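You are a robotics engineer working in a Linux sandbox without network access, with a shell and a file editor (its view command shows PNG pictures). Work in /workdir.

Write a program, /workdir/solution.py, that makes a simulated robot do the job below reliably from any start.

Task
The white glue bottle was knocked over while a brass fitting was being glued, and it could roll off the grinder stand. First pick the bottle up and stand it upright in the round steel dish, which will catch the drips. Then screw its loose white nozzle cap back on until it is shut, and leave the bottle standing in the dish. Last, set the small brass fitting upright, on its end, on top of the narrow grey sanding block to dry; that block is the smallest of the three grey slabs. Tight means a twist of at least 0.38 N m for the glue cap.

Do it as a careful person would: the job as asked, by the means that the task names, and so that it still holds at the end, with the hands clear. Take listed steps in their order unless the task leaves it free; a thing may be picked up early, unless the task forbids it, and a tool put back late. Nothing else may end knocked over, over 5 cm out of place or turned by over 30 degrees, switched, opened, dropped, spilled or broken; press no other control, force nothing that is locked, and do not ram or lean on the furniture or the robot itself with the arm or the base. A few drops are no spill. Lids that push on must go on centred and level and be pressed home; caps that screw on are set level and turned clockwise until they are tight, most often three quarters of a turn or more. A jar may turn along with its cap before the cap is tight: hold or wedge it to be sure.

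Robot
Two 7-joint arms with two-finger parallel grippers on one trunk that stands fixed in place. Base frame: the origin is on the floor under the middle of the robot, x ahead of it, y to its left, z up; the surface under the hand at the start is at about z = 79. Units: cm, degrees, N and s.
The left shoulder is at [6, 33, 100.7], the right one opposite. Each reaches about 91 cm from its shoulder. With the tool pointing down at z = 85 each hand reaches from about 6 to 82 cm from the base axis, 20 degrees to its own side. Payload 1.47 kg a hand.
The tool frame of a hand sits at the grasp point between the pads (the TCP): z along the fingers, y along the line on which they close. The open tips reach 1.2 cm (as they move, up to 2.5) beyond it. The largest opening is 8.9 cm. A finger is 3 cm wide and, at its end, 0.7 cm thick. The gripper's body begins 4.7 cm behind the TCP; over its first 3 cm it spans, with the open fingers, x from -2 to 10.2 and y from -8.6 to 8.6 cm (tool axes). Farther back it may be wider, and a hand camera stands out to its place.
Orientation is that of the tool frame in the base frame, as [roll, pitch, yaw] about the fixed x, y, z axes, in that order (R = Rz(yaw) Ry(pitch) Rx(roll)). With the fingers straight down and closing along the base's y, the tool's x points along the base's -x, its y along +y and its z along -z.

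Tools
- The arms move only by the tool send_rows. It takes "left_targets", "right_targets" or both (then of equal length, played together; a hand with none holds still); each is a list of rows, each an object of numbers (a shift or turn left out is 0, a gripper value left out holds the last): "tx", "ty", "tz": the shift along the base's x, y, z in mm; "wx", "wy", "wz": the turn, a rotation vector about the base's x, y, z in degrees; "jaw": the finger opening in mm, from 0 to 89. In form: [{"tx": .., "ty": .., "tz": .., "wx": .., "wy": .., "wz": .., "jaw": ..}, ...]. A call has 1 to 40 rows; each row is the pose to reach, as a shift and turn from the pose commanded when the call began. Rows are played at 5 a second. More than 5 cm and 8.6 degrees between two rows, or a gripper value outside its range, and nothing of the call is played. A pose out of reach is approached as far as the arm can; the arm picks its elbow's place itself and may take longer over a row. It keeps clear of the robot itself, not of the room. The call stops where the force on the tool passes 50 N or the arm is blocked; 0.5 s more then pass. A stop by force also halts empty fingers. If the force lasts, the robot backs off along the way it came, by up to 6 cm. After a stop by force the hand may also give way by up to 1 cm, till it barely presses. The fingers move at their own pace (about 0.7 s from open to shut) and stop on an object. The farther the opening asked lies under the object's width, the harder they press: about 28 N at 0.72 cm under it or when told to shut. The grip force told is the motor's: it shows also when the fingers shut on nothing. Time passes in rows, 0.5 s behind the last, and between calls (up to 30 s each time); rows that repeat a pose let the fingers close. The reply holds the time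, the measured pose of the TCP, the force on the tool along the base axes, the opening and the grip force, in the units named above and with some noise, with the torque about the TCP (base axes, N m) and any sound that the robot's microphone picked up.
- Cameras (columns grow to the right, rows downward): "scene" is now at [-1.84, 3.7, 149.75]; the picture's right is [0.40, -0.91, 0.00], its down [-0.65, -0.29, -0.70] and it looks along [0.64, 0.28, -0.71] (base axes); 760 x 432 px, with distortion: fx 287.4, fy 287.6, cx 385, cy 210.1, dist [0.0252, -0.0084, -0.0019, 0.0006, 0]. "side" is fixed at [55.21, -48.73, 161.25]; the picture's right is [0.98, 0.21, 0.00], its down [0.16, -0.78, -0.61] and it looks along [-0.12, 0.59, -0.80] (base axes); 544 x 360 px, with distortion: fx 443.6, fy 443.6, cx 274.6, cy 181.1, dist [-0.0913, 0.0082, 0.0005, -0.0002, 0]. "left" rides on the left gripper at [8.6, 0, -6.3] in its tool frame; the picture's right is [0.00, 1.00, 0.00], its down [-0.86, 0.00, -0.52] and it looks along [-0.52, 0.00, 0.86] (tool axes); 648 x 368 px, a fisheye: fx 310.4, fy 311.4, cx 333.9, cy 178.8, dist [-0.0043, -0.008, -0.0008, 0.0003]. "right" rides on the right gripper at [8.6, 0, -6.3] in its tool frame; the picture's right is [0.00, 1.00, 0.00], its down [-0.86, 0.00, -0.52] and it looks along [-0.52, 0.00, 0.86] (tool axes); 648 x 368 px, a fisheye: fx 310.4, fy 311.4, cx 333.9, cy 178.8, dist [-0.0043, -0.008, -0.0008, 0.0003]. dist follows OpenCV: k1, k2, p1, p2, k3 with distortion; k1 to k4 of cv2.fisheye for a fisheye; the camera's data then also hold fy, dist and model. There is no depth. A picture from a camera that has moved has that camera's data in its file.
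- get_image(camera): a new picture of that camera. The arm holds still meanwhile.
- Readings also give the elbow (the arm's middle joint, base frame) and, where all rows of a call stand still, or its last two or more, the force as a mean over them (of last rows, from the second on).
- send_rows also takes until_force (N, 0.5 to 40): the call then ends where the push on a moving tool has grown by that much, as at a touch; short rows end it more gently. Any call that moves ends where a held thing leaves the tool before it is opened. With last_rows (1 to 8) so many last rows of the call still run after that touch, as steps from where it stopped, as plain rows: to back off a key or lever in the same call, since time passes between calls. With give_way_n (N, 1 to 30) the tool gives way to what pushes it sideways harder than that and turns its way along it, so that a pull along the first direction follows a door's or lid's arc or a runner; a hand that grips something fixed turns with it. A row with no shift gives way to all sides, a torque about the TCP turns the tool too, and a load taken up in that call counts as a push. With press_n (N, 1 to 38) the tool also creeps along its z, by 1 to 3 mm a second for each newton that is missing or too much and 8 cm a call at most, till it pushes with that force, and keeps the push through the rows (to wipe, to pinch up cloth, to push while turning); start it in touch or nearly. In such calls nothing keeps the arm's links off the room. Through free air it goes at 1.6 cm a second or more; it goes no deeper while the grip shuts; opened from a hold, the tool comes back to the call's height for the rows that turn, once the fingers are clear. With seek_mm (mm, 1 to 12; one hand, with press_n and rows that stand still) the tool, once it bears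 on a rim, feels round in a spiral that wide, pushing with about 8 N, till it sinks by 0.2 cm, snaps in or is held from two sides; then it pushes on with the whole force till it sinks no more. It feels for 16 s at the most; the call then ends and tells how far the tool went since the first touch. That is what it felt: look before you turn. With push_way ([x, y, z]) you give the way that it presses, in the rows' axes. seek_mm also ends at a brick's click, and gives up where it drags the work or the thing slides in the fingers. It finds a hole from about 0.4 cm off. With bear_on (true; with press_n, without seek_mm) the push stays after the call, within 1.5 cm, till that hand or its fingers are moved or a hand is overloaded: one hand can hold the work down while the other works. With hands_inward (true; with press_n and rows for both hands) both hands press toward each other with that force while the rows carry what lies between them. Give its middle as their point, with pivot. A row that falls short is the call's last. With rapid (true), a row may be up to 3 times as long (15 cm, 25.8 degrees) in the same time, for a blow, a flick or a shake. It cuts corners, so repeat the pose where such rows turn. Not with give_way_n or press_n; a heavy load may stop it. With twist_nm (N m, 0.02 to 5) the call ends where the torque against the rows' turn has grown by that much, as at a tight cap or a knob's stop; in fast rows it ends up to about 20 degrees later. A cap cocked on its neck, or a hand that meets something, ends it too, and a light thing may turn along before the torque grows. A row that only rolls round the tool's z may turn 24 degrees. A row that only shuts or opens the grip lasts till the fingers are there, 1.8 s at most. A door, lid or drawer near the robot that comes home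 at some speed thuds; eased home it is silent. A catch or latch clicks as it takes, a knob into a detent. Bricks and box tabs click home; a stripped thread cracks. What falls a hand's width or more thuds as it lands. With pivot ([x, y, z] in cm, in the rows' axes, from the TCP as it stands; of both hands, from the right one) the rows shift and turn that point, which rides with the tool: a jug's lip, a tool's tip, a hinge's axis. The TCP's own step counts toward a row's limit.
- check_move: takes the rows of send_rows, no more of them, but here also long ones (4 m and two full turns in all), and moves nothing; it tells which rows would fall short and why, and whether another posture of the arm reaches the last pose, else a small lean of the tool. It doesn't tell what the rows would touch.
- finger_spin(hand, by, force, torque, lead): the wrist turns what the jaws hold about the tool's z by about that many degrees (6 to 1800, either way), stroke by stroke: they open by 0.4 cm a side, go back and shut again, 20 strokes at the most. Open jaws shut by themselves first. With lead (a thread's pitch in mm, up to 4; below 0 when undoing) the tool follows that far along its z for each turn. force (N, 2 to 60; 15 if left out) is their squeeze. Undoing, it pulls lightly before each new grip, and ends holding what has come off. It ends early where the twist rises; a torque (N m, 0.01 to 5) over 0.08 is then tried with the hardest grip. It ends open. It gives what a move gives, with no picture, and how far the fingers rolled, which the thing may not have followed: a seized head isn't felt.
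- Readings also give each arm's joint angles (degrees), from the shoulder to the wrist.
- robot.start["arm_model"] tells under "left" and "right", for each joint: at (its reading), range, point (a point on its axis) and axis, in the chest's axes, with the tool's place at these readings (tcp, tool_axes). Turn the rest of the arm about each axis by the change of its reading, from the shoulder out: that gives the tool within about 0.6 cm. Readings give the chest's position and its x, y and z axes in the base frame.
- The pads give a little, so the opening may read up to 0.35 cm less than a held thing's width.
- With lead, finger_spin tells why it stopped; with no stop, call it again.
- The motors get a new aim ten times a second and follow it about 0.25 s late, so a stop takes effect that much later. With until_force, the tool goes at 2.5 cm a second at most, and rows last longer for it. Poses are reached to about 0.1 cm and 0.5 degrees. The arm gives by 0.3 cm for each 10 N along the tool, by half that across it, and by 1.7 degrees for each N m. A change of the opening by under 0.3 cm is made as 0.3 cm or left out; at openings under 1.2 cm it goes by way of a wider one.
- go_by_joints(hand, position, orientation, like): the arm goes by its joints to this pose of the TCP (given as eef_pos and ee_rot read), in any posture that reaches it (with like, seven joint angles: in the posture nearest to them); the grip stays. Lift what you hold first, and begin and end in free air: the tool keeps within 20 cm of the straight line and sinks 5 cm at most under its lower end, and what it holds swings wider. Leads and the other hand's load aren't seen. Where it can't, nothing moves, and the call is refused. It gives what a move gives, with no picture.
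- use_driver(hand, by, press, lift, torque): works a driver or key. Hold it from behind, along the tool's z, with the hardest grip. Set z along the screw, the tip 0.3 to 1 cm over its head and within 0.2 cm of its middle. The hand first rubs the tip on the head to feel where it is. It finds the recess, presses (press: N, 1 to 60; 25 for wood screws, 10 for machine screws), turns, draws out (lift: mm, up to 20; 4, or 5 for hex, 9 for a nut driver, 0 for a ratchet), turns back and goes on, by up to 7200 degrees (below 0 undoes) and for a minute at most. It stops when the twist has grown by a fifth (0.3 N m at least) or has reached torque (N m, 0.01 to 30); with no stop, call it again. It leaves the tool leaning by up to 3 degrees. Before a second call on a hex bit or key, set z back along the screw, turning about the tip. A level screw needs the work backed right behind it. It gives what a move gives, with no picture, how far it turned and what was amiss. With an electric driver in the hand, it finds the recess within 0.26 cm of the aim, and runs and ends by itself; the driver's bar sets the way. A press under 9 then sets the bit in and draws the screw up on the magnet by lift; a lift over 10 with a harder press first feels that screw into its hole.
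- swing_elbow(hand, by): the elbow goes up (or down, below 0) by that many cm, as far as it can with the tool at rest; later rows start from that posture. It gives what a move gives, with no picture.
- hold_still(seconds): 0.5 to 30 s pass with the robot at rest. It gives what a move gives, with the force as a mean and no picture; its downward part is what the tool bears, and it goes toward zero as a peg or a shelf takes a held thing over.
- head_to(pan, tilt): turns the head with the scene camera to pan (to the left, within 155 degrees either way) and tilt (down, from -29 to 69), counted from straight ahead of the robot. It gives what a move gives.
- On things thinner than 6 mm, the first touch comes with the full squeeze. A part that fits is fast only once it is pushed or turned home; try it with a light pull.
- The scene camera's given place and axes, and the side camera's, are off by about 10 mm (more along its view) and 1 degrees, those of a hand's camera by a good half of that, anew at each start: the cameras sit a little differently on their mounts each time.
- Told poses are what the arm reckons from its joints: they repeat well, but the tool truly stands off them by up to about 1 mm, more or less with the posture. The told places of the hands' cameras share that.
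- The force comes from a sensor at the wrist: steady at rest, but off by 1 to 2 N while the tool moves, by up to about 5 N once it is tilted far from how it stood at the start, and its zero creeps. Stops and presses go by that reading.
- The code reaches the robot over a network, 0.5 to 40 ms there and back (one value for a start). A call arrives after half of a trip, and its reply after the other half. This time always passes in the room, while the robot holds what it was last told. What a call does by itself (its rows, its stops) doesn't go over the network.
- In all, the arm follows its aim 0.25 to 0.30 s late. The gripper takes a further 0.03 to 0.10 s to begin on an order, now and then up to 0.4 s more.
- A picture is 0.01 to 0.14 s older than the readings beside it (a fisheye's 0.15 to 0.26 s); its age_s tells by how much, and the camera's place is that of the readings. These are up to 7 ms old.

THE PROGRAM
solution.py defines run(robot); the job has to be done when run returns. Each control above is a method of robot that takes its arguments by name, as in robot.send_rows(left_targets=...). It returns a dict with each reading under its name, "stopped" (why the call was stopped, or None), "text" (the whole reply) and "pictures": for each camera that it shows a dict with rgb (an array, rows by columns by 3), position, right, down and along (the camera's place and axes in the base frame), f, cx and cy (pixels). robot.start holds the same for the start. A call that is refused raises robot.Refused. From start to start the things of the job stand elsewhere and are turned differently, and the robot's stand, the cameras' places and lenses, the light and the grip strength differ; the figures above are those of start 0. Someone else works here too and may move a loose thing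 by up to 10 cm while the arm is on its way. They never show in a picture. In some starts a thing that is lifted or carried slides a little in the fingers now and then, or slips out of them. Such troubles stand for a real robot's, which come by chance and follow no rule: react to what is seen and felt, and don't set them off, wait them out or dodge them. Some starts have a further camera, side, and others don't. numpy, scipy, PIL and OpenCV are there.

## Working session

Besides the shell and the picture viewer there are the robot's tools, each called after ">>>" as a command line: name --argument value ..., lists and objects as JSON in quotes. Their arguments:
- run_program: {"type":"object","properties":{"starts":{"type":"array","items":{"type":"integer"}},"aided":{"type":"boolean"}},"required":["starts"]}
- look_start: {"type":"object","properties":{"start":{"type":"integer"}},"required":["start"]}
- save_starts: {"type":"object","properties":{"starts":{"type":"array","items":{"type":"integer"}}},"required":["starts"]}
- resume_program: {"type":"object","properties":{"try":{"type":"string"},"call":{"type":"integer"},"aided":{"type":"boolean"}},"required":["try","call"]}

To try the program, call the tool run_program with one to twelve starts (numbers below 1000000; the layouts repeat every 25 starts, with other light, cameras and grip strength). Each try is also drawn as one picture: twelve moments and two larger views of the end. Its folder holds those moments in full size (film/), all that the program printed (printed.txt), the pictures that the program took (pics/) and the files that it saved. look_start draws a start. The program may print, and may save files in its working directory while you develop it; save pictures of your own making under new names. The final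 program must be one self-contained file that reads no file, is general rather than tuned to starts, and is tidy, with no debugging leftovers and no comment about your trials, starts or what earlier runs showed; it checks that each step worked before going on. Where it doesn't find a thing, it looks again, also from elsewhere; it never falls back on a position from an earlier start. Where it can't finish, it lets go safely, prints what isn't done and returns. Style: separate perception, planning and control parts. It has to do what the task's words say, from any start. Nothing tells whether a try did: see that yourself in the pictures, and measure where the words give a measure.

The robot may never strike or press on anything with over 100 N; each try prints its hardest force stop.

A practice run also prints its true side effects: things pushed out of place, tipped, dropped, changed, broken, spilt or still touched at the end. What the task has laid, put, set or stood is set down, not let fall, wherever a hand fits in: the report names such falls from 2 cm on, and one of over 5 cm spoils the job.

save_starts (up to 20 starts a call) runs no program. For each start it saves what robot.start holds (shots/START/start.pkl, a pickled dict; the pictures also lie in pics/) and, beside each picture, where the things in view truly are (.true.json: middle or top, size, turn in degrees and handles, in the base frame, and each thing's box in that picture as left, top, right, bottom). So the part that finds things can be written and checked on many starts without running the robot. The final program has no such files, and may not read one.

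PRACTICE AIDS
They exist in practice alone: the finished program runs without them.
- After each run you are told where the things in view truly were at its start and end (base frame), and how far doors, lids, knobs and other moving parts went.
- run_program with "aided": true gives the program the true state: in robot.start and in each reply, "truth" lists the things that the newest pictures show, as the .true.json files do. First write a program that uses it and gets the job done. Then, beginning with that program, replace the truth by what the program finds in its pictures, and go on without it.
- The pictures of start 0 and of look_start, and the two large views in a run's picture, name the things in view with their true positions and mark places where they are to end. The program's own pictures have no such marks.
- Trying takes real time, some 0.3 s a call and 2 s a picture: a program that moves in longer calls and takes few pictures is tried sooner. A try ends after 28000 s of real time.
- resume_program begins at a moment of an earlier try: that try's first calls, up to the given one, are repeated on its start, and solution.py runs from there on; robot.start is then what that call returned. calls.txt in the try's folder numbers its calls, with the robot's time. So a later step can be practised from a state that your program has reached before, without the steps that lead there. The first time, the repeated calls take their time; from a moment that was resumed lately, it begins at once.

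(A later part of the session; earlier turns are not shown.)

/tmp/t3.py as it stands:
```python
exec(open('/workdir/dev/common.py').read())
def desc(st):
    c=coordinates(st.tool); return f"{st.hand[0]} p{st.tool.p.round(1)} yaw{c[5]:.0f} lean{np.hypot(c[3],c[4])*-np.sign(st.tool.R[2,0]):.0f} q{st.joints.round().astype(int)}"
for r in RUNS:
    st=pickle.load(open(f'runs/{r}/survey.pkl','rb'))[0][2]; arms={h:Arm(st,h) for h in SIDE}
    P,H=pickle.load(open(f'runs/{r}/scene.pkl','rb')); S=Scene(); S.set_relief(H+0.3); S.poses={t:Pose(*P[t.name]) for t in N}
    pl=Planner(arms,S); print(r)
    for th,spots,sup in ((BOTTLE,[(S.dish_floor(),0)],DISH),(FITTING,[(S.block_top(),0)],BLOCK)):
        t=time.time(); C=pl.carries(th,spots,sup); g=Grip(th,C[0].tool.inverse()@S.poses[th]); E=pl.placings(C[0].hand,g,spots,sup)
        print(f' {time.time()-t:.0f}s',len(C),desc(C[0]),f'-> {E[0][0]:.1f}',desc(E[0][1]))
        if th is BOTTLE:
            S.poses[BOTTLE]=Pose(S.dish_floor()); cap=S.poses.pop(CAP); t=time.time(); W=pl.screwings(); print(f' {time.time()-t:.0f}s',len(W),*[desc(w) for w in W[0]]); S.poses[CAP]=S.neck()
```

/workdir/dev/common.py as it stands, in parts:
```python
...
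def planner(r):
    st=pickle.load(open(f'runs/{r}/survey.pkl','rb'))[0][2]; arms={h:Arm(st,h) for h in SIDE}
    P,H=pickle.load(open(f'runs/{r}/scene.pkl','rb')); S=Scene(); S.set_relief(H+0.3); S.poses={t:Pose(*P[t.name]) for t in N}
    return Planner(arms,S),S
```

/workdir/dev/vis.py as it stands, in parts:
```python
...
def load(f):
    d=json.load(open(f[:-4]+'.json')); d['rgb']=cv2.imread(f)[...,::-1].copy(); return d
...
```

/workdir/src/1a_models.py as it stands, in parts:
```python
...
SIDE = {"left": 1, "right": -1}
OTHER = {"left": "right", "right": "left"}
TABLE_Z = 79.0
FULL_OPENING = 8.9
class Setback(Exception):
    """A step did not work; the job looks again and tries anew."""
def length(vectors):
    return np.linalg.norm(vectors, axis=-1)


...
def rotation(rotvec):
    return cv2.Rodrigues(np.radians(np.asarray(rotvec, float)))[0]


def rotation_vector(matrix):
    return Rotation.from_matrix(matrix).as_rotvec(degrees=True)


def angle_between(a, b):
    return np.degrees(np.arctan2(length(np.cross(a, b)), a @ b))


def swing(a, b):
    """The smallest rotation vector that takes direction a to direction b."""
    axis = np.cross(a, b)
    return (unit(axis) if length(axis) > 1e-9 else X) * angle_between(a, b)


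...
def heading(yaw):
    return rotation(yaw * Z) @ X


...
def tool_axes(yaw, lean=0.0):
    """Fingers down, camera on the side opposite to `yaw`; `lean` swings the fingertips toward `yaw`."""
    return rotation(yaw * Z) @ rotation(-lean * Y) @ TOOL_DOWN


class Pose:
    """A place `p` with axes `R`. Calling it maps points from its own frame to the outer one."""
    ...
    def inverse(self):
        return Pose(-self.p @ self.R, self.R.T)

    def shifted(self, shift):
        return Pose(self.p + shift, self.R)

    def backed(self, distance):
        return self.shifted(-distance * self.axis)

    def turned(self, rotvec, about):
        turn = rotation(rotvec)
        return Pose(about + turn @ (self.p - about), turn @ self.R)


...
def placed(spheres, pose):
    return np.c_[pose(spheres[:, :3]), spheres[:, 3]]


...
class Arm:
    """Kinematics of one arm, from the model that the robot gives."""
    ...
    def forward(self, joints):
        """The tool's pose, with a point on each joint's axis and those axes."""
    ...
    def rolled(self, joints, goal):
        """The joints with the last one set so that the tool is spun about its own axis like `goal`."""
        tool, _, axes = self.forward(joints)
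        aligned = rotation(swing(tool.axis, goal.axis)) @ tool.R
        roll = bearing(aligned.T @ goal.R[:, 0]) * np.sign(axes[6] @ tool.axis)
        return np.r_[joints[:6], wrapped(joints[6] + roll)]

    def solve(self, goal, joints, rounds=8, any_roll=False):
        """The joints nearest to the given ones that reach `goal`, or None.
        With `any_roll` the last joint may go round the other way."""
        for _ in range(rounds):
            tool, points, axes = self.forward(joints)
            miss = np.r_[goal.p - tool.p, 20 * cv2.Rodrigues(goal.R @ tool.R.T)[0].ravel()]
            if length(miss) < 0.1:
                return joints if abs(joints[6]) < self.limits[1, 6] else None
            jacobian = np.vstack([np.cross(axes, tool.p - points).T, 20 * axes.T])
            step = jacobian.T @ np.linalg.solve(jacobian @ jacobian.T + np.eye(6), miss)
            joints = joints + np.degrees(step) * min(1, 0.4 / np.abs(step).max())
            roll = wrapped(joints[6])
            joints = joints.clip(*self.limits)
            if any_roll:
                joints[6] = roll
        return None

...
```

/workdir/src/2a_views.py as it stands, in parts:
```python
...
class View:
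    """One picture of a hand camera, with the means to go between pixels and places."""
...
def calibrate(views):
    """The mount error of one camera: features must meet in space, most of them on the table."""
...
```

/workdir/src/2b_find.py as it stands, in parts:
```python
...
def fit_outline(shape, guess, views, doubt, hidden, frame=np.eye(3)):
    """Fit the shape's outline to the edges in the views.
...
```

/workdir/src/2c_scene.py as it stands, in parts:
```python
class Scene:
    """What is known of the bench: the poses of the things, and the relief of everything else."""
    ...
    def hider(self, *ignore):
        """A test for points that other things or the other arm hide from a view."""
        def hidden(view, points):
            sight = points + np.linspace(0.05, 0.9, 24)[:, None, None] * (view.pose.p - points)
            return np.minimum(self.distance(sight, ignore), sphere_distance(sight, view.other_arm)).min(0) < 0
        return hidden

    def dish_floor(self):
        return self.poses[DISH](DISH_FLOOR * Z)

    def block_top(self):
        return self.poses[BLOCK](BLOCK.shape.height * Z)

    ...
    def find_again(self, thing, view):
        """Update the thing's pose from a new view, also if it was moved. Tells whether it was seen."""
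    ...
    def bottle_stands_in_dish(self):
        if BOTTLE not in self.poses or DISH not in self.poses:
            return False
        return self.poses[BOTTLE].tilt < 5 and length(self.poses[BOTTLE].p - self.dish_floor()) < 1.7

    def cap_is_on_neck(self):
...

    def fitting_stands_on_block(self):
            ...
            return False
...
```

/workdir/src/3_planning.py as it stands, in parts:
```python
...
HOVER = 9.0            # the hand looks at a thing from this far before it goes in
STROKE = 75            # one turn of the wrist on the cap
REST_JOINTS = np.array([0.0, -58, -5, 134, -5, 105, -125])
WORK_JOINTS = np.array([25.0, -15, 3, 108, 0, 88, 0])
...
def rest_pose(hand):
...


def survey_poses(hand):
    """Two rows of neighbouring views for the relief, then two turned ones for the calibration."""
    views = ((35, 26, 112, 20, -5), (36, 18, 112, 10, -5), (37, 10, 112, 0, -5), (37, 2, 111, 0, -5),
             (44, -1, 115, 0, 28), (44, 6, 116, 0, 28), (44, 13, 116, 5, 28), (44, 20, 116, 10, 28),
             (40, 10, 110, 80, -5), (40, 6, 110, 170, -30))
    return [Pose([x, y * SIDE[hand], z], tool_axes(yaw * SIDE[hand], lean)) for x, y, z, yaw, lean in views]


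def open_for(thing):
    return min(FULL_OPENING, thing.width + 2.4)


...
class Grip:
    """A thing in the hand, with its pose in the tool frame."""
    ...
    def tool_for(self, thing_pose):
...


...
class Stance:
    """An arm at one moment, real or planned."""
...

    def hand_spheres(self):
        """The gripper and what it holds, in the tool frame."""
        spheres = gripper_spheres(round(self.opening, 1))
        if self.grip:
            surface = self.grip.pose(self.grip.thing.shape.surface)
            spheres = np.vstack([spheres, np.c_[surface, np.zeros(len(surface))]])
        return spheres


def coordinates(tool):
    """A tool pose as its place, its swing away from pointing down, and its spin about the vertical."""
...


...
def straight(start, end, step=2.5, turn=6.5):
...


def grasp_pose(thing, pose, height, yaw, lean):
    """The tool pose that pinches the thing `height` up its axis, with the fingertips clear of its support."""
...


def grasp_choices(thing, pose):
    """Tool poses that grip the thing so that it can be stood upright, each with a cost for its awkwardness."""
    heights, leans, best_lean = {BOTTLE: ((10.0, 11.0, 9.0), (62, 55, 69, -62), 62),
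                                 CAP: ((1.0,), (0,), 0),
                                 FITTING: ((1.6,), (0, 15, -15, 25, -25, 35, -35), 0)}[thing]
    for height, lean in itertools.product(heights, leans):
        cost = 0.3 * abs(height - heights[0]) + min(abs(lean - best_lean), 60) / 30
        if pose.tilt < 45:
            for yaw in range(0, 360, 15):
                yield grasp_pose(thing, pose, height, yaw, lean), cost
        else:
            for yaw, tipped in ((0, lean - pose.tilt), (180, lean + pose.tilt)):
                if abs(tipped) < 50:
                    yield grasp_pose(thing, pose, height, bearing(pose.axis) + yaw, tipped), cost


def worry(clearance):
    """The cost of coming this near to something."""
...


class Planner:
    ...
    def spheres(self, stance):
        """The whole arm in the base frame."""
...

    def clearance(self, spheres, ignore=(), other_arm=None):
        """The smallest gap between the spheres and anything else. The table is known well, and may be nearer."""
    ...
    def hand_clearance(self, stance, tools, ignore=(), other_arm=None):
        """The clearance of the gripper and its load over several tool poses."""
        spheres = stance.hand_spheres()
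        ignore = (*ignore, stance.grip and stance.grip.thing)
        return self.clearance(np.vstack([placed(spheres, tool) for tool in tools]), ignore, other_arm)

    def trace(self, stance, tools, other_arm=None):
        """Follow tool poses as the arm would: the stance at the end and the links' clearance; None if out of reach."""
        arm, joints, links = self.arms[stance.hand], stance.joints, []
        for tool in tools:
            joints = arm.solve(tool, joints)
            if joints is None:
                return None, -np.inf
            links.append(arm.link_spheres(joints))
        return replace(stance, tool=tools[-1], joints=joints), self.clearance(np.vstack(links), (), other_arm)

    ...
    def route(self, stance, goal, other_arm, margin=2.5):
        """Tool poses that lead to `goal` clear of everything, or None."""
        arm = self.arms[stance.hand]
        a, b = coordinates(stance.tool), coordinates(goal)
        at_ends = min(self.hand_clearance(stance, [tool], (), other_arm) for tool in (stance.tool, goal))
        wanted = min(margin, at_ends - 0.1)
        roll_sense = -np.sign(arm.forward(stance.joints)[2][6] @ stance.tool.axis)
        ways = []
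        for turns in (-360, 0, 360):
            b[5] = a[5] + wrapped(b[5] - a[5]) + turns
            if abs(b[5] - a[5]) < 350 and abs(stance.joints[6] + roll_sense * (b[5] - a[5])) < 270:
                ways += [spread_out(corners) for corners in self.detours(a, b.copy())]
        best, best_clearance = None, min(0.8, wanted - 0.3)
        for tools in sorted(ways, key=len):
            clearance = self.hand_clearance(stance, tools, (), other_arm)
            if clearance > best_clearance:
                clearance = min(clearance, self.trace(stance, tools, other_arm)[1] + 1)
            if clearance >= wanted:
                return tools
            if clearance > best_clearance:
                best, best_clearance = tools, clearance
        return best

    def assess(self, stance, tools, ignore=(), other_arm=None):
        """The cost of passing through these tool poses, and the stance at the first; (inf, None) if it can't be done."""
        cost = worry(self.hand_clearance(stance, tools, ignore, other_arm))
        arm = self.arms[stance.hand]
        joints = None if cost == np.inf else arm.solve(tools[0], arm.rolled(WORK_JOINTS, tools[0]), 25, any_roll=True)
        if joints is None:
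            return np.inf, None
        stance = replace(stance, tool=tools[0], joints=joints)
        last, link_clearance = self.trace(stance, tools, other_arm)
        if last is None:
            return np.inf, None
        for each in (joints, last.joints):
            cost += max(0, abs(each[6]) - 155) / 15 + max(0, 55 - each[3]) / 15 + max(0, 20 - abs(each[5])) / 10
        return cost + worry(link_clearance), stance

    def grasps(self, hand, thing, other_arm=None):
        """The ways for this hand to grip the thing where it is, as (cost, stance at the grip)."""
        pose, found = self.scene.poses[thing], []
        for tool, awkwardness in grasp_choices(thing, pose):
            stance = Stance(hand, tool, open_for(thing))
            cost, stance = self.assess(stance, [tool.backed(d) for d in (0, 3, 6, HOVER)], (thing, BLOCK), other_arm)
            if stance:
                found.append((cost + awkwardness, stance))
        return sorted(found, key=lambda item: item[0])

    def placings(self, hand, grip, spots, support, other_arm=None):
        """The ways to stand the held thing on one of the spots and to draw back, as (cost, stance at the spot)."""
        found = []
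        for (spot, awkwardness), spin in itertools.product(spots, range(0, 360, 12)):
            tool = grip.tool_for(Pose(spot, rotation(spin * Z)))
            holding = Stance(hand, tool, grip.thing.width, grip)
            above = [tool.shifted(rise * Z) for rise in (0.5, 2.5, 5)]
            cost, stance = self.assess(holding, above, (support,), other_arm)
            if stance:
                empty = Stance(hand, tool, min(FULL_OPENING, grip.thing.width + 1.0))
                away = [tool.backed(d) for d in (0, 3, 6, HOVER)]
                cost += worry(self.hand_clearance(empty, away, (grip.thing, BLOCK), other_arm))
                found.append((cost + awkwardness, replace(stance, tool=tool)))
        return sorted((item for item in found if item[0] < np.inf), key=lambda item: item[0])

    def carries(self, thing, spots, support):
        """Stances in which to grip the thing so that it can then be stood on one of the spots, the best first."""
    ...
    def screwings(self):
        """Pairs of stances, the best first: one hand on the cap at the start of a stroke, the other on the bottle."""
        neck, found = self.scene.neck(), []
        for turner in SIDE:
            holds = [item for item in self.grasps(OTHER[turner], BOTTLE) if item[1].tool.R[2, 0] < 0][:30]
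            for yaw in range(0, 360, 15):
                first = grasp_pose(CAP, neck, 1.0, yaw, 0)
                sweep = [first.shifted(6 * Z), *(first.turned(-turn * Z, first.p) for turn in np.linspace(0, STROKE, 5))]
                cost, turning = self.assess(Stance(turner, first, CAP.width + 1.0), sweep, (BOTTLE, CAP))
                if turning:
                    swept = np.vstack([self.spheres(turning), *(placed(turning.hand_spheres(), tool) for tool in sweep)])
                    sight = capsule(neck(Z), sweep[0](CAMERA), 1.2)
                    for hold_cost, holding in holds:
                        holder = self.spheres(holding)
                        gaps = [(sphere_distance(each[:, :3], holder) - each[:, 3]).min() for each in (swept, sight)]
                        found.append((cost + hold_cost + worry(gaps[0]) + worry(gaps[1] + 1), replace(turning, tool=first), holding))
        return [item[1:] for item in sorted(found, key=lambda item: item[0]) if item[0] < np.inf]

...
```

```bash
cd /workdir && python3 - <<'EOF'
s=open('/workdir/src/3_planning.py').read()
s=s.replace('''def survey_poses(hand):
    """Two rows of neighbouring views for the relief, then two turned ones for the calibration."""''','''def survey_poses(hand, shift):
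    """Two rows of neighbouring views for the relief, then two turned ones for the calibration."""''')
s=s.replace("[Pose([x, y * SIDE[hand], z], tool_axes(yaw * SIDE[hand], lean)) for x, y, z, yaw, lean in views]",
"[Pose([x, y * SIDE[hand], z], tool_axes(yaw * SIDE[hand], lean)).shifted(shift) for x, y, z, yaw, lean in views]")
s=s.replace('''def open_for(thing):
    return min(FULL_OPENING, thing.width + 2.4)
''','''def opening_for(thing, play=2.4):
    return min(FULL_OPENING, thing.width + play)


def drawn_back(tool, distance=HOVER):
    """The tool out of a grip: straight up if it points down more or less, else back along its fingers."""
    return tool.shifted(distance * (Z if tool.tilt > 130 else -tool.axis))


def way_out(tool):
    return [drawn_back(tool, distance) for distance in np.linspace(0, HOVER, 4)]


def moved_along(tool, thing, before, after):
    """The tool pose shifted and turned as the thing was from one pose to the other."""
    centre = thing.centre(before)
    return tool.turned(swing(before.axis, after.axis), centre).shifted(thing.centre(after) - centre)


def upright_at(pose, spot):
    """The pose with its foot on the spot and its axis upright, turned as little as that takes."""
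    return Pose(spot, rotation(swing(pose.axis, Z)) @ pose.R)


def dish_spots(scene):
    """Where the bottle may stand, each place with a cost for being off the middle."""
    middle = scene.dish_floor()
    return [(middle, 0.0)] + [(middle + 0.6 * heading(yaw), 1.5) for yaw in range(0, 360, 90)]


def block_spots(scene):
    return [(scene.block_top() + along * scene.poses[BLOCK].R[:, 0], 0.3 * abs(along)) for along in (0, -3, 3)]
''')
s=s.replace("{BOTTLE: ((10.0, 11.0, 9.0), (62, 55, 69, -62), 62),","{BOTTLE: ((9.5, 10.3, 11.1, 8.7), (62, 55, 69, 75, -62), 62),")
s=s.replace("self.clearance(np.vstack(links), (), other_arm)","self.clearance(np.vstack(links), stance.load(), other_arm)")
s=s.replace("ignore = (*ignore, stance.grip and stance.grip.thing)\n        return self.clearance(np.vstack([placed(spheres, tool) for tool in tools]), ignore, other_arm)",
 "return self.clearance(np.vstack([placed(spheres, tool) for tool in tools]), ignore + stance.load(), other_arm)")
s=s.replace('''    def hand_spheres(self):''','''    def load(self):
        return (self.grip.thing,) if self.grip else ()

    def hand_spheres(self):''')
s=s.replace('''    def grasps(self, hand, thing, other_arm=None):''','''    def grasps(self, hand, thing, ignore=()):''')
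s=s.replace('''            stance = Stance(hand, tool, open_for(thing))
            cost, stance = self.assess(stance, [tool.backed(d) for d in (0, 3, 6, HOVER)], (thing, BLOCK), other_arm)
''','''            cost, stance = self.assess(Stance(hand, tool, opening_for(thing)), way_out(tool), (thing, BLOCK, *ignore))
''')
s=s.replace("def placings(self, hand, grip, spots, support, other_arm=None):","def placings(self, hand, grip, spots, support):")
s=s.replace("self.assess(holding, above, (support,), other_arm)","self.assess(holding, above, (support,))")
s=s.replace('''                empty = Stance(hand, tool, min(FULL_OPENING, grip.thing.width + 1.0))
                away = [tool.backed(d) for d in (0, 3, 6, HOVER)]
                cost += worry(self.hand_clearance(empty, away, (grip.thing, BLOCK), other_arm))
''','''                empty = Stance(hand, tool, opening_for(grip.thing, 1.2))
                cost += worry(self.hand_clearance(empty, way_out(tool), (grip.thing, BLOCK)))
''')
s=s.replace("self.grasps(OTHER[turner], BOTTLE)","self.grasps(OTHER[turner], BOTTLE, (CAP,))")
s=s.replace("Stance(turner, first, CAP.width + 1.0)","Stance(turner, first, opening_for(CAP, 1.0))")
open('/workdir/src/3_planning.py','w').write(s)
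EOF
cat > src/4_control.py <<'EOF'
# ======================================================================================
# Control: the robot's calls and readings
# ======================================================================================

class Rig:
    """The robot with its latest readings, and what its hands hold."""

    ROWS_PER_CALL = 26
    SQUEEZE = 1.15

    def __init__(self, robot):
        self.robot, self.readings = robot, dict(robot.start)
        self.grips = dict.fromkeys(SIDE)

    def call(self, control, **arguments):
        """Use a control; gives the reason why it stopped early, or None."""
        try:
            reply = getattr(self.robot, control)(**arguments)
        except self.robot.Refused as refusal:
            raise Setback(f"the robot refused {control}: {refusal}") from refusal
        self.readings.update(reply)
        return reply.get("stopped")

    def tool(self, hand):
        axes = Rotation.from_euler("xyz", self.readings[f"{hand}_ee_rot"], degrees=True).as_matrix()
        return Pose(self.readings[f"{hand}_eef_pos"], axes)

    def opening(self, hand):
        return self.readings[f"{hand}_width"]

    def stance(self, hand):
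        joints = np.array(self.readings[f"{hand}_joint angles"])
        return Stance(hand, self.tool(hand), self.opening(hand), self.grips[hand], joints)

    def picture(self, hand):
        self.call("hold_still", seconds=0.5)
        self.check_grips()
        self.call("get_image", camera=hand)
        return self.readings["pictures"][hand]

    def lift_force(self, hand):
        """The upward force on the tool at rest."""
        self.call("hold_still", seconds=0.6)
        return self.readings.get(f"{hand}_mean force", self.readings[f"{hand}_ft_force"])[2]

    def twist(self, hand):
        """The torque on the tool about the vertical."""
        return self.readings[f"{hand}_moment"][2]

    def check_grips(self):
        for hand, grip in self.grips.items():
            if grip and abs(self.opening(hand) - grip.thing.width) > self.SQUEEZE / 2:
                self.grips[hand] = None
                raise Setback(f"the {grip.thing.name} is not in the {hand} hand")

    def follow(self, hand, tools, **options):
        """Send the hand through the tool poses; gives the reason why it stopped early, or None."""
        for first in range(0, len(tools), self.ROWS_PER_CALL):
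            start = self.tool(hand)
            rows = [dict(zip(("tx", "ty", "tz", "wx", "wy", "wz"),
                             np.r_[10 * (tool.p - start.p), rotation_vector(tool.R @ start.R.T)].tolist()))
                    for tool in tools[first:first + self.ROWS_PER_CALL]]
            stopped = self.call("send_rows", **{f"{hand}_targets": rows}, **options)
            self.check_grips()
            if stopped:
                return stopped
        return None

    def move(self, hand, tools, **options):
        """Like `follow`, for a move that has to get to its end."""
        stopped = self.follow(hand, tools, **options)
        if stopped or length(self.tool(hand).p - tools[-1].p) > 1.0:
            raise Setback(f"the {hand} hand did not get through its move: {stopped or 'it fell short'}")

    def slide_to(self, hand, goal, step=2.5, **options):
        self.move(hand, straight(self.tool(hand), goal, step), **options)

    def lower_to_touch(self, hand, depth, force):
        """Go down slowly; tells whether something was met within `depth`."""
        tool = self.tool(hand)
        return bool(self.follow(hand, straight(tool, tool.shifted(-depth * Z), step=0.12), until_force=force))

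    def turn(self, hand, about, angle, step, **options):
        """Turn clockwise about the vertical through a point; gives the reason for an early stop, or None."""
        tool, count = self.tool(hand), int(np.ceil(abs(angle) / step))
        return self.follow(hand, [tool.turned(-angle * (k + 1) / count * Z, about) for k in range(count)], **options)

    def take_posture(self, hand, goal, joints):
        angles = Rotation.from_matrix(goal.R).as_euler("xyz", degrees=True)
        self.call("go_by_joints", hand=hand, position=goal.p.tolist(), orientation=angles.tolist(), like=joints.tolist())

    def set_opening(self, hand, opening):
        self.grips[hand] = None
        if abs(self.opening(hand) - opening) > 0.2:
            self.call("send_rows", **{f"{hand}_targets": [{"jaw": 10 * opening}]})

    def grip(self, hand, thing, pose):
        """Shut the fingers on the thing at `pose`; they draw it to their middle."""
        self.set_opening(hand, thing.width - self.SQUEEZE)
        held = self.tool(hand).inverse() @ pose
        held = held.turned(swing(held.axis, held.axis * [1, 0, 1]), thing.centre(held))
        self.grips[hand] = Grip(thing, held.shifted(-held.p[1] * Y))
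        self.check_grips()


EOF
cat > src/5_job.py <<'EOF'
# ======================================================================================
# The job: steps that each check their result, and what to do when one fails
# ======================================================================================

class Job:
    ATTEMPTS = 7
    TIGHT, TIGHT_ENOUGH = 0.52, 0.41   # N m: the twist aimed at, and the least that is accepted
    LOOK_GAP = 5.0                     # the cap is this far over the neck when both are looked at

    def __init__(self, robot):
        self.rig = Rig(robot)
        self.scene = Scene()
        self.planner = Planner({hand: Arm(robot.start, hand) for hand in SIDE}, self.scene)
        self.mounts = {}
        self.taken_at = {}             # for a hand that carries something: the tool pose where it took it
        self.cap_is_tight = False

    # ---- getting about ----

    def other_arm(self, hand):
        """The arm that `hand` has to keep clear of. Also brings the poses of held things up to date."""
        for each, grip in self.rig.grips.items():
            if grip:
                self.scene.poses[grip.thing] = self.rig.tool(each) @ grip.pose
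        return self.planner.spheres(self.rig.stance(OTHER[hand]))

    def travel(self, hand, goal):
        """Go to the goal if there is a clear way; tells whether there was."""
        tools = self.planner.route(self.rig.stance(hand), goal, self.other_arm(hand))
        if tools:
            self.rig.move(hand, tools)
        return bool(tools)

    def travel_to_any(self, hand, goals):
        for goal in goals[:5]:
            if self.travel(hand, goal):
                return goal
        raise Setback(f"there is no clear way for the {hand} hand")

    def park(self, hand):
        goal = rest_pose(hand)
        if length(self.rig.tool(hand).p - goal.p) > 1:
            self.travel_to_any(hand, [goal])
        joints = self.planner.arms[hand].solve(goal, REST_JOINTS, rounds=100)
        if np.abs(joints - self.rig.stance(hand).joints).max() > 10:
            self.rig.take_posture(hand, goal, joints)

    def make_room(self, hand):
        """Park the other hand unless it holds something."""
        if not self.rig.grips[OTHER[hand]]:
            self.park(OTHER[hand])

    # ---- looking ----

    def look(self, hand):
        picture = self.rig.picture(hand)
        mount = self.mounts.get(hand, np.zeros(6))
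        return View(hand, picture, self.rig.tool(hand), self.rig.opening(hand), mount, self.other_arm(hand))

    def survey(self, shift):
        """Look over the bench with both hands, and find the things and the obstacles."""
        views = []
        for hand in SIDE:
            self.make_room(hand)
            self.park(hand)
            self.rig.set_opening(hand, 0)
            own = [self.look(hand) for tool in survey_poses(hand, shift) if self.travel(hand, tool)]
            if hand not in self.mounts:
                self.mounts[hand] = calibrate(own)
            views += own
        for hand in SIDE:
            self.park(hand)
        self.scene.survey(views)

    def need(self, *things):
        for thing in things:
            if thing not in self.scene.poses:
                raise Setback(f"the {thing.name} was not found")

    def seek(self, thing, hand):
        """Look for the thing from several sides with this hand's camera; gives the view that showed it."""
        used = []
        for _ in range(3):
            point = thing.centre(self.scene.poses[thing])
            lookouts = self.planner.lookouts(self.rig.stance(hand), point, (thing,), self.other_arm(hand), used)
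            used.append(self.travel_to_any(hand, lookouts))
            view = self.look(hand)
            if self.scene.find_again(thing, view):
                return view
        raise Setback(f"the {thing.name} is not seen near its last place")

    def measure_grip(self, hand, views):
        """See how the held thing sits in the fingers; it may have slid."""
        grip, tool = self.rig.grips[hand], self.rig.tool(hand)
        pose = best_of([fit_outline(grip.thing.shape, tool @ grip.pose, views, (0.5, 0.08, 0.5, 1, 5, 1),
                                    self.scene.hider(grip.thing), tool.R)], least=0.4)
        if pose:
            self.rig.grips[hand] = Grip(grip.thing, tool.inverse() @ pose)

    # ---- taking and setting down ----

    def hover_over(self, thing, choose):
        """Bring an open hand before the thing until it is seen to be where the grasp was planned.
        `choose` plans stances for the grasp. Gives the hand and its grasp pose."""
        for _ in range(5):
            before = self.scene.poses[thing]
            for stance in choose()[:6]:
                self.make_room(stance.hand)
                self.rig.set_opening(stance.hand, stance.opening)
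                if self.travel(stance.hand, drawn_back(stance.tool)):
                    break
            else:
                raise Setback(f"there is no clear way to grip the {thing.name}")
            if self.scene.find_again(thing, self.look(stance.hand)):
                after = self.scene.poses[thing]
                if length(thing.centre(after) - thing.centre(before)) < 0.8 and angle_between(before.axis, after.axis) < 5:
                    return stance.hand, moved_along(stance.tool, thing, before, after)
            else:
                self.seek(thing, stance.hand)
        raise Setback(f"the {thing.name} does not stay in one place")

    def take(self, thing, choose):
        hand, grasp = self.hover_over(thing, choose)
        self.rig.slide_to(hand, drawn_back(grasp))
        self.rig.slide_to(hand, grasp, step=0.5, until_force=8)
        self.rig.grip(hand, thing, self.scene.poses[thing])
        return hand

    def pick_up(self, thing, choose):
        hand = self.take(thing, choose)
        self.taken_at[hand] = self.rig.tool(hand)
        self.rig.slide_to(hand, self.rig.tool(hand).shifted(2 * Z), step=0.5)
        self.measure_grip(hand, [self.look(hand)])
        return hand

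    def let_go(self, hand):
        """Open the fingers and draw the hand out."""
        grip = self.rig.grips[hand]
        self.taken_at.pop(hand, None)
        self.rig.set_opening(hand, min(FULL_OPENING, self.rig.opening(hand) + 1.2) if grip else self.rig.opening(hand))
        self.rig.slide_to(hand, drawn_back(self.rig.tool(hand)), step=1.0)

    def lower_onto(self, hand, goal):
        """Bring the held thing straight down to the goal until its support bears it."""
        self.rig.slide_to(hand, Pose([*goal.p[:2], self.rig.tool(hand).p[2]], goal.R))
        self.rig.slide_to(hand, goal.shifted(1.3 * Z), step=0.5, until_force=6)
        if not self.rig.lower_to_touch(hand, 2.8, force=3.5):
            raise Setback(f"the {self.rig.grips[hand].thing.name} met nothing to stand on")

    def stand_on(self, hand, support, spots, rise, inspect):
        """Stand the held thing on the support. `spots` lists the places on it; `inspect` takes a last
        look at support and grip while the thing hangs `rise` over its place."""
        thing = self.rig.grips[hand].thing
        for _ in range(4):
            self.make_room(hand)
            placings = self.planner.placings(hand, self.rig.grips[hand], spots(self.scene), support)
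            planned = self.travel_to_any(hand, [stance.tool.shifted(rise * Z) for _, stance in placings]).shifted(-rise * Z)
            before, spot = self.scene.poses[support].p, (planned @ self.rig.grips[hand].pose).p
            inspect()
            grip, spot = self.rig.grips[hand], spot + self.scene.poses[support].p - before
            standing = upright_at(planned @ grip.pose, spot)
            goal = grip.tool_for(standing)
            in_place = length(self.rig.tool(hand).p - planned.p - rise * Z) < 1
            if in_place and length(goal.p - planned.p) < 1.2 and length(rotation_vector(goal.R @ planned.R.T)) < 6:
                self.lower_onto(hand, goal)
                self.let_go(hand)
                self.scene.poses[thing] = standing
                return
        raise Setback(f"the {thing.name} could not be lined up with the {support.name}")

    def check_place_of(self, thing, hand):
        if not self.scene.find_again(thing, self.look(hand)):
            self.seek(thing, hand)

    # ---- first: the bottle into the dish ----

    def stand_bottle(self):
        self.need(BOTTLE, DISH)
        hand = self.pick_up(BOTTLE, lambda: self.planner.carries(BOTTLE, dish_spots(self.scene), DISH))

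        def inspect():
            self.rig.set_opening(OTHER[hand], FULL_OPENING)
            self.measure_grip(hand, [self.seek(DISH, OTHER[hand]), self.look(hand)])

        self.stand_on(hand, DISH, dish_spots, 5.0, inspect)
        self.check_place_of(BOTTLE, OTHER[hand])
        if not self.scene.bottle_stands_in_dish():
            raise Setback("the glue bottle does not stand in the dish")

    # ---- second: the cap onto the bottle ----

    def aim_cap(self, hand, first):
        """Look at the held cap and the neck with the same camera; gives the tool pose that joins them."""
        self.rig.slide_to(hand, first.shifted(self.LOOK_GAP * Z))
        view = self.look(hand)
        self.measure_grip(hand, [view])
        bottle = best_of([fit_outline(BOTTLE.shape, upright_at(self.scene.poses[BOTTLE], self.scene.poses[BOTTLE].p),
                                      [view], (0.3, 0.3, 0.05, 0.3, 0.3, 0), self.scene.hider(BOTTLE))], least=0.3)
        neck = (bottle or self.scene.poses[BOTTLE])(BOTTLE.shape.height * Z)
        grip = self.rig.grips[hand]
        return grip.tool_for(upright_at(first @ grip.pose, neck))

    def held_cap(self, hand):
        return self.rig.tool(hand) @ self.rig.grips[hand].pose

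    def thread_holds(self, hand, free_force):
        """Pull lightly at the cap. If it holds, the hand goes back; else the cap has come up with it."""
        tool = self.rig.tool(hand)
        self.rig.slide_to(hand, tool.shifted(0.6 * Z), step=0.1)
        holds = self.rig.lift_force(hand) < free_force - 2.5
        if holds:
            self.rig.slide_to(hand, self.rig.tool(hand).shifted(-0.45 * Z), step=0.15)
        return holds

    def start_thread(self, hand, first):
        """Set the cap on the neck and give it a first turn; if the thread doesn't take, try a little aside."""
        offsets = [np.zeros(3)] + [0.27 * heading(yaw) for yaw in (0, 180, 120, 300, 60, 240)]
        for offset in offsets + [1.8 * offset for offset in offsets]:
            goal = self.aim_cap(hand, first).shifted(offset)
            self.rig.slide_to(hand, goal.shifted(1.3 * Z), step=1.0)
            free_force = self.rig.lift_force(hand)
            if self.rig.lower_to_touch(hand, 2.2, force=5):
                self.rig.turn(hand, self.held_cap(hand).p, STROKE, step=8, press_n=5, twist_nm=0.25)
                if self.thread_holds(hand, free_force):
                    return
            self.rig.slide_to(hand, self.rig.tool(hand).shifted(2 * Z))
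        raise Setback("the cap's thread did not take")

    def grip_cap_anew(self, hand, first):
        """Open, turn the wrist back and grip again, centred on the cap. Gives the torque reading at no load."""
        cap = upright_at(self.held_cap(hand), self.held_cap(hand).p)
        self.rig.set_opening(hand, opening_for(CAP, 1.0))
        self.rig.slide_to(hand, grasp_pose(CAP, cap, CAP_GRIP_HEIGHT, coordinates(first)[5], 0))
        no_load = self.rig.twist(hand)
        self.rig.grip(hand, CAP, cap)
        return no_load

    def screw_home(self, hand, first):
        """Run the cap down until it binds, then tighten it in small steps while reading the twist."""
        for _ in range(12):
            self.grip_cap_anew(hand, first)
            if self.rig.turn(hand, self.held_cap(hand).p, STROKE, step=6, twist_nm=0.18):
                break
        else:
            raise Setback("the cap turns without getting tight")
        no_load, greatest = self.grip_cap_anew(hand, first), 0.0
        for _ in range(int(STROKE / 2.5)):
            self.rig.turn(hand, self.held_cap(hand).p, 2.5, step=2.5)
            greatest = max(greatest, self.rig.twist(hand) - no_load)
            if greatest > self.TIGHT:
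                break
        print(f"cap tightened to {greatest:.2f} N m")
        if greatest < self.TIGHT_ENOUGH:
            raise Setback("the cap is not tight")

    def close_bottle(self):
        self.need(CAP)
        plans = self.planner.screwings()
        if not plans:
            raise Setback("there is no room for both hands at the bottle")
        turning, holding = plans[0]
        turner, holder, planned_for = turning.hand, holding.hand, self.scene.poses[BOTTLE]

        def as_planned(stance):
            if length(self.scene.poses[BOTTLE].p - planned_for.p) > 1.5:
                raise Setback("the glue bottle has moved")
            return [replace(stance, tool=moved_along(stance.tool, BOTTLE, planned_for, self.scene.poses[BOTTLE]))]

        threaded = False
        if self.scene.cap_is_on_neck():
            self.take(BOTTLE, lambda: as_planned(holding))
            self.take(CAP, lambda: as_planned(turning))
            threaded = self.thread_holds(turner, self.rig.lift_force(turner))
        else:
            self.pick_up(CAP, lambda: self.planner.grasps_before(turning, CAP))
            self.travel_to_any(turner, [turning.tool.shifted(self.LOOK_GAP * Z)])
            self.take(BOTTLE, lambda: as_planned(holding))
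        if not threaded:
            self.start_thread(turner, turning.tool)
        self.taken_at.pop(turner, None)
        self.screw_home(turner, turning.tool)
        self.scene.poses[CAP] = self.held_cap(turner)
        self.let_go(turner)
        self.let_go(holder)
        for thing in (BOTTLE, CAP):
            self.check_place_of(thing, turner)
        self.cap_is_tight = self.scene.bottle_stands_in_dish() and self.scene.cap_is_on_neck()
        if not self.cap_is_tight:
            raise Setback("the shut bottle is not seen standing in the dish")

    # ---- last: the fitting onto the block ----

    def stand_fitting(self):
        self.need(FITTING, BLOCK)
        hand = self.pick_up(FITTING, lambda: self.planner.carries(FITTING, block_spots(self.scene), BLOCK))

        def inspect():
            view = self.look(hand)
            self.measure_grip(hand, [view])
            if not self.scene.find_again(BLOCK, view):
                self.seek(BLOCK, hand)

        self.stand_on(hand, BLOCK, block_spots, 4.0, inspect)
        self.check_place_of(FITTING, hand)
        if not self.scene.fitting_stands_on_block():
            raise Setback("the brass fitting does not stand on the block")

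    # ---- the whole ----

    def left_to_do(self):
        steps = ((self.scene.bottle_stands_in_dish(), "stand the glue bottle in the dish", self.stand_bottle),
                 (self.cap_is_tight, "screw the cap on", self.close_bottle),
                 (self.scene.fitting_stands_on_block(), "stand the brass fitting on the block", self.stand_fitting))
        return [(name, step) for done, name, step in steps if not done]

    def put_back(self, hand):
        """Set the carried thing down where it was taken, or failing that on whatever is under it."""
        try:
            self.travel_to_any(hand, [self.taken_at[hand].shifted(3 * Z)])
            self.lower_onto(hand, self.taken_at[hand])
        except Setback:
            if self.rig.grips[hand]:
                tool = self.rig.tool(hand)
                self.rig.follow(hand, straight(tool, Pose([*tool.p[:2], TABLE_Z], tool.R), step=0.5), until_force=4)

    def withdraw(self):
        """Let go of everything safely and park both hands; one that carries something goes last."""
        for hand in sorted(SIDE, key=lambda each: each in self.taken_at):
            try:
                if self.rig.grips[hand] and hand in self.taken_at:
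                    self.put_back(hand)
                if self.rig.tool(hand).p[2] < TABLE_Z + 24:
                    self.let_go(hand)
                self.park(hand)
            except Setback as setback:
                print(f"while drawing back: {setback}")

    def run(self):
        for attempt in range(self.ATTEMPTS):
            try:
                if not attempt:
                    self.clear_the_bench()
                self.survey(shift=np.array([-1.5, 3.0 * (-1) ** attempt, 0]) * min(attempt, 1))
                while self.left_to_do():
                    name, step = self.left_to_do()[0]
                    step()
                    print(f"done: {name}")
            except Setback as setback:
                print(f"setback: {setback}")
            self.withdraw()
            if not self.left_to_do():
                return
        print("not done: " + "; ".join(name for name, _ in self.left_to_do()))

    def clear_the_bench(self):
        """Before anything is known, draw both hands up and toward the trunk."""
        for hand in SIDE:
            tool = self.rig.tool(hand)
            self.rig.slide_to(hand, Pose([min(tool.p[0], 33), tool.p[1], max(tool.p[2], 108)], tool.R))


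def run(robot):
    Job(robot).run()
EOF
python3 - <<'EOF'
s=open('/workdir/src/3_planning.py').read()
s=s.replace('''    def placings(''','''    def grasps_before(self, later, thing):
        """Stances in which to grip the thing, the best first, if the hand is to go on to the stance `later`."""
        grasps = self.grasps(later.hand, thing)
        return [stance for _, stance in sorted(grasps, key=lambda item: item[0] + length(item[1].joints - later.joints) / 150)]

    def placings(''')
s=s.replace("STROKE = 75 ","CAP_GRIP_HEIGHT = 1.0  # on its skirt\nSTROKE = 75 ").replace("CAP: ((1.0,), (0,), 0)","CAP: ((CAP_GRIP_HEIGHT,), (0,), 0)").replace("grasp_pose(CAP, neck, 1.0, yaw, 0)","grasp_pose(CAP, neck, CAP_GRIP_HEIGHT, yaw, 0)")
open('/workdir/src/3_planning.py','w').write(s)
s=open('/workdir/src/1a_models.py').read()
open('/workdir/src/1a_models.py','w').write(s)
EOF
cat > dev/tail.py <<'EOF'


# ---- dev hooks ----
import pickle as _pk, time as _tm, traceback as _tb
np.set_printoptions(precision=2, suppress=True, linewidth=200)
_N={BOTTLE:'wood glue bottle',CAP:'glue cap',FITTING:'brass fitting',DISH:'steel parts dish',BLOCK:'grey sanding block'}
_J=[None]; _log=open('log.txt','w'); _n=[0]
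def L(*a): print(f"{_J[0].rig.readings['t']:.0f}s c{_n[0]}",*a,file=_log,flush=True)
def _truth(th):
    for t in _J[0].rig.readings.get('truth') or []:
        if t['name']==_N[th]: return t
def _err(th,pose):
    t=_truth(th)
    if not t: return f"at {th.centre(pose)} tilt {pose.tilt:.0f}"
    return f"err {th.centre(pose)-t['centre']} tilt {pose.tilt:.1f}/{t['tilt']} true {t['centre']}"
def _wrap(cls,name,after):
    f=getattr(cls,name)
    def g(*a,**k):
        t=_tm.time(); r=f(*a,**k); after(r,_tm.time()-t,*a,**k); return r
    setattr(cls,name,g)
def _call(r,dt,rig,control,**k):
    _n[0]+=1
    if r: L('stop',control,r,[ (h,rig.readings[h+'_eef_pos'],rig.readings[h+'_ft_force']) for h in SIDE if h+'_targets' in k])
_wrap(Rig,'call',_call)
_merits=[]
_bo=best_of
def best_of(s,least=0.5):
    s=list(s); _merits[:]=sorted([round(float(x.merit),2) for x in s])[::-1][:3]; return _bo(s,least)
def _c(t): c=coordinates(t); return f"{t.p.round(1)} yaw{c[5]:.0f} lean{np.hypot(c[3],c[4])*-np.sign(t.R[2,0]):.0f}"
def _look(v,dt,job,hand):
    r=job.rig.readings; st={k:x for k,x in r.items() if k not in('pictures','text')}
    _pk.dump((hand,r['pictures'][hand],st,job.mounts.get(hand),v.other_arm,{t.name:(p.p,p.R) for t,p in job.scene.poses.items()}),open(f'v{_n[0]:03d}.pkl','wb'))
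_wrap(Job,'look',_look)
def _sv(r,dt,s,v):
    L(f'survey {dt:.0f}s',*[f"{t.name[-6:]} {t.centre(p).round(1)} {p.tilt:.0f}" for t,p in s.poses.items()])
    _pk.dump(({k.name:(p.p,p.R) for k,p in s.poses.items()},s.relief),open('scene.pkl','wb'))
    _pk.dump((_J[0].mounts,{k.name:(p.p,p.R) for k,p in s.poses.items()},s.relief),open(f'scene{_n[0]:03d}.pkl','wb'))
_wrap(Scene,'survey',_sv)
_wrap(Scene,'find_again',lambda r,dt,s,th,v:L('find',th.name,v.hand,r,_merits,_err(th,s.poses[th])))
def _mg(r,dt,j,h,v):
    g=j.rig.grips[h]; L('grip',g.thing.name,_merits,g.pose.p,g.pose.axis,j.rig.opening(h),j.rig.readings[h+'_finger_force'],_err(g.thing,j.rig.tool(h)@g.pose))
_wrap(Job,'measure_grip',_mg)
def _rt(r,dt,pl,st,goal,oa,**k):
    if r is None or dt>1 or goal.p[2]<108: L(f'route {st.hand} {_c(goal)} {dt:.1f}s',r and (len(r),round(float(pl.hand_clearance(st,r,(),oa)),1)))
_wrap(Planner,'route',_rt)
def _aim(r,dt,j,h,first):
    t=_truth(BOTTLE); L('aim',_merits,(r@j.rig.grips[h].pose).p,t and t['centre'])
_wrap(Job,'aim_cap',_aim)
_wrap(Job,'thread_holds',lambda r,dt,j,h,f:L('holds',r,f,j.rig.readings.get(h+'_mean force')))
_wrap(Job,'grip_cap_anew',lambda r,dt,j,h,f:L('regrip',j.rig.tool(h).p,j.rig.readings[h+'_ft_force'],j.rig.opening(h)))
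_print=print
def print(*a,**k):
    _print(*a,**k)
    if 'file' not in k: L(*a)
def run(robot):
    _J[0]=Job(robot); t=_tm.time()
    _J[0].run(); L('end, real',round(_tm.time()-t))
EOF
cat > build.sh <<'EOF'
#!/bin/sh
# build.sh [dev]: concatenates src/*.py (plus dev hooks) into solution.py
cd /workdir; cat src/*.py > solution.py; [ "$1" = dev ] && cat dev/tail.py >> solution.py; python3 -m py_compile solution.py
EOF
chmod +x build.sh; ./build.sh dev; python3 /tmp/t3.py
```

```text
011_start19
 6s 28 r p[40.1  5.  83.3] yaw-0 lean-21 q[  32   29   12  101    9   67 -141] -> 0.7 r p[ 39.  -28.2  89.4] yaw-36 lean69 q[-11 -35  56 170 -73  40 -38]
 5s 486 r p[ 39.5 -28.6  99.8] yaw120 lean-0 q[ 18 -28  -8 128  -4  80  72] l p[ 39.5 -28.   90.3] yaw-90 lean62 q[ 40  32  20 102 103  23  50]
 4s 118 l p[49.7 -0.2 82.3] yaw75 lean35 q[ 37  41  16  86 -38  80 -38] -> 2.1 l p[71.7 -4.  89.1] yaw27 lean35 q[ 36  53   3  57 -40  59 -98]
011_start8
 7s 28 r p[35.1  5.1 83.3] yaw-0 lean-21 q[  33   23   14  110   11   63 -139] -> 2.0 r p[ 44.3 -14.9  89.3] yaw-48 lean69 q[ 18  16  39 132 -72  88 -32]
 7s 889 r p[ 44.8 -15.4  99.8] yaw0 lean-0 q[  24  -10    1  113    0   77 -156] l p[ 44.2 -15.   90.1] yaw-30 lean69 q[ -61  -57  115  134   12  -34 -130]
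 5s 121 l p[44.4  0.6 82.3] yaw30 lean25 q[ 29  18  19 124 -46  44 -67] -> 1.0 l p[67.1 -3.7 89.1] yaw30 lean25 q[ 34  46   6  66 -31  62 -99]
011_start2
 4s 28 r p[45.2 10.  83.3] yaw-0 lean-21 q[  34   43   12   78    6   75 -138] -> 5.8 r p[59.7 -6.5 89.3] yaw-24 lean69 q[ 23  26  23 117 -99  67 -44]
 5s 227 r p[60.3 -6.7 99.8] yaw-90 lean-0 q[ 24  27   2  65  -1  87 -64] l p[59.7 -6.7 90.1] yaw0 lean69 q[  27   30   23  110 -114   54  -47]
 6s 72 l p[54.3  6.3 82.3] yaw150 lean-25 q[ 26  18   3 132  -1   5   0] -> 1.2 l p[77.1  2.  89.1] yaw138 lean-25 q[ 20  51   2  61  10  45 -26]
011_start21
 2s 28 r p[40.8 10.  83.3] yaw-0 lean-21 q[  34   37   14   89    7   70 -137] -> 6.8 r p[ 49.3 -11.5  90.2] yaw-36 lean69 q[ 16  16  38 131 -84  81 -37]
 7s 907 r p[ 49.8 -11.9  99.8] yaw-15 lean-0 q[  24    1    2  101    0   78 -139] l p[ 49.5 -11.4  90.2] yaw-60 lean62 q[ 53  18  -9 119 139  24  33]
 6s 121 l p[49.4  5.4 82.3] yaw45 lean25 q[ 28  21  14 118 -42  48 -64] -> 1.3 l p[72.3  1.1 88.9] yaw33 lean25 q[  31   52    2   56  -28   63 -104]
```

```bash
cd /workdir && python3 - <<'EOF'
s=open('/workdir/src/3_planning.py').read()
s=s.replace('''        arm = self.arms[stance.hand]
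        joints = None if cost == np.inf else arm.solve(tools[0], arm.rolled(WORK_JOINTS, tools[0]), 25, any_roll=True)
''','''        joints = None if cost == np.inf else self.posture(stance.hand, tools[0])
''')
s=s.replace('''    def assess(''','''    def posture(self, hand, goal):
        """The joints with which the arm would arrive at the goal from its usual posture, or None."""
        arm = self.arms[hand]
        joints = arm.rolled(WORK_JOINTS, goal)
        for tool in straight(arm.forward(joints)[0], goal, step=12, turn=20):
            joints = arm.solve(tool, joints, any_roll=True)
            if joints is None:
                return None
        return joints if abs(joints[6]) < arm.limits[1, 6] else None

    def assess(''')
open('/workdir/src/3_planning.py','w').write(s)
s=open('/workdir/src/1a_models.py').read()
s=s.replace("                return joints if abs(joints[6]) < self.limits[1, 6] else None\n","                return joints\n")
open('/workdir/src/1a_models.py','w').write(s)
EOF
./build.sh dev
```

```text
(no output)
```

>>> run_program --starts '[0]' --aided true

```text
start 0: the program ran to its end; ended at 820 s after 479 calls; force stops 0; side effects: none; picture: runs/012_start0/film.png
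truly, at the start (base frame, cm): wood glue bottle middle [39.3, 10.1, 82.6], turned -90.0 degrees; steel parts dish middle [52.9, -10.7, 81.1], turned -174.0 degrees; brass fitting middle [50.0, 6.0, 80.6], turned -90.0 degrees; grey sanding block middle [73.2, 1.6, 84.0], turned -145.0 degrees; fittings box middle [60.2, 16.6, 89.0], turned -57.0 degrees; eye shield middle [62.0, -18.4, 106.1], turned to 0.0 degrees (shut 100.0, open 0.0); tool rest middle [53.6, -18.5, 88.0], slid to 0.0 (shut 0.0, open 2.2); clear fittings pack middle [66.1, 16.1, 86.8], turned -57.0 degrees; concrete paver middle [57.4, 33.7, 81.5], turned -57.0 degrees; tool rest clamp knob middle [52.7, -22.1, 87.1], turned to 180.0 degrees (shut 0.0, open 180.0); glue cap middle [40.0, -10.0, 81.1], turned -90.0 degrees; grey lapping stone middle [63.5, 37.7, 85.5], turned -31.0 degrees; grinding wheel middle [64.2, -18.7, 89.7], turned to 0.0 degrees (shut 0.0, open 360.0); belt roller middle [37.9, -40.3, 87.9], turned to 0.0 degrees (shut 0.0, open 360.0); grinder switch middle [55.7, -29.5, 82.1], turned to -14.0 degrees (shut -14.0, open 14.0); wide pine packer middle [73.2, 1.8, 80.5], turned -145.0 degrees
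truly, at the end (base frame, cm): wood glue bottle middle [53.1, -11.3, 88.7], turned 141.0 degrees; steel parts dish middle [52.9, -10.7, 81.1], turned -174.0 degrees; brass fitting middle [50.0, 6.0, 80.6], turned -90.0 degrees; grey sanding block middle [73.2, 1.6, 84.0], turned -145.0 degrees; belt roller middle [37.9, -40.3, 87.9], turned to 0.0 degrees (shut 0.0, open 360.0); quench pot middle [42.0, -60.0, 83.5], turned -90.0 degrees; tool rest clamp knob middle [52.7, -22.1, 87.1], turned to 180.0 degrees (shut 0.0, open 180.0); rusty steel wedge middle [51.5, 64.0, 90.7], turned -12.0 degrees; tool rest middle [53.6, -18.5, 88.0], slid to 0.0 (shut 0.0, open 2.2); eye shield middle [62.0, -18.4, 106.1], turned to 0.0 degrees (shut 100.0, open 0.0)
truly, parts that move: eye shield turns from 100 (shut) to 0 (open) degrees: 0 at the start, 0 to 0 on the way, 0 at the end; tool rest slides from 0 (shut) to 22 (open) mm: 0 at the start, 0 to 0 on the way, 0 at the end; tool rest clamp knob turns from 0 (shut) to 180 (open) degrees: 180 at the start, 180 to 180 on the way, 180 at the end; grinding wheel turns from 0 (shut) to 360 (open) degrees: 0 at the start, 0 to 0 on the way, 0 at the end; belt roller turns from 0 (shut) to 360 (open) degrees: 0 at the start, 0 to 0 on the way, 0 at the end; grinder switch turns from -14 (shut) to 14 (open) degrees: -14 at the start, -14 to -14 on the way, -14 at the end
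setback: the robot refused send_rows: row 1 steps farther than a row can; nothing moved
while drawing back: the left hand did not get through its move: it fell short
setback: the steel dish was not found
setback: the glue bottle was not found
setback: the glue bottle was not found
setback: the glue bottle was not found
setback: the glue bottle was not found
setback: the steel dish was not found
not done: stand the glue bottle in the dish; screw the cap on; stand the brass fitting on the block
```

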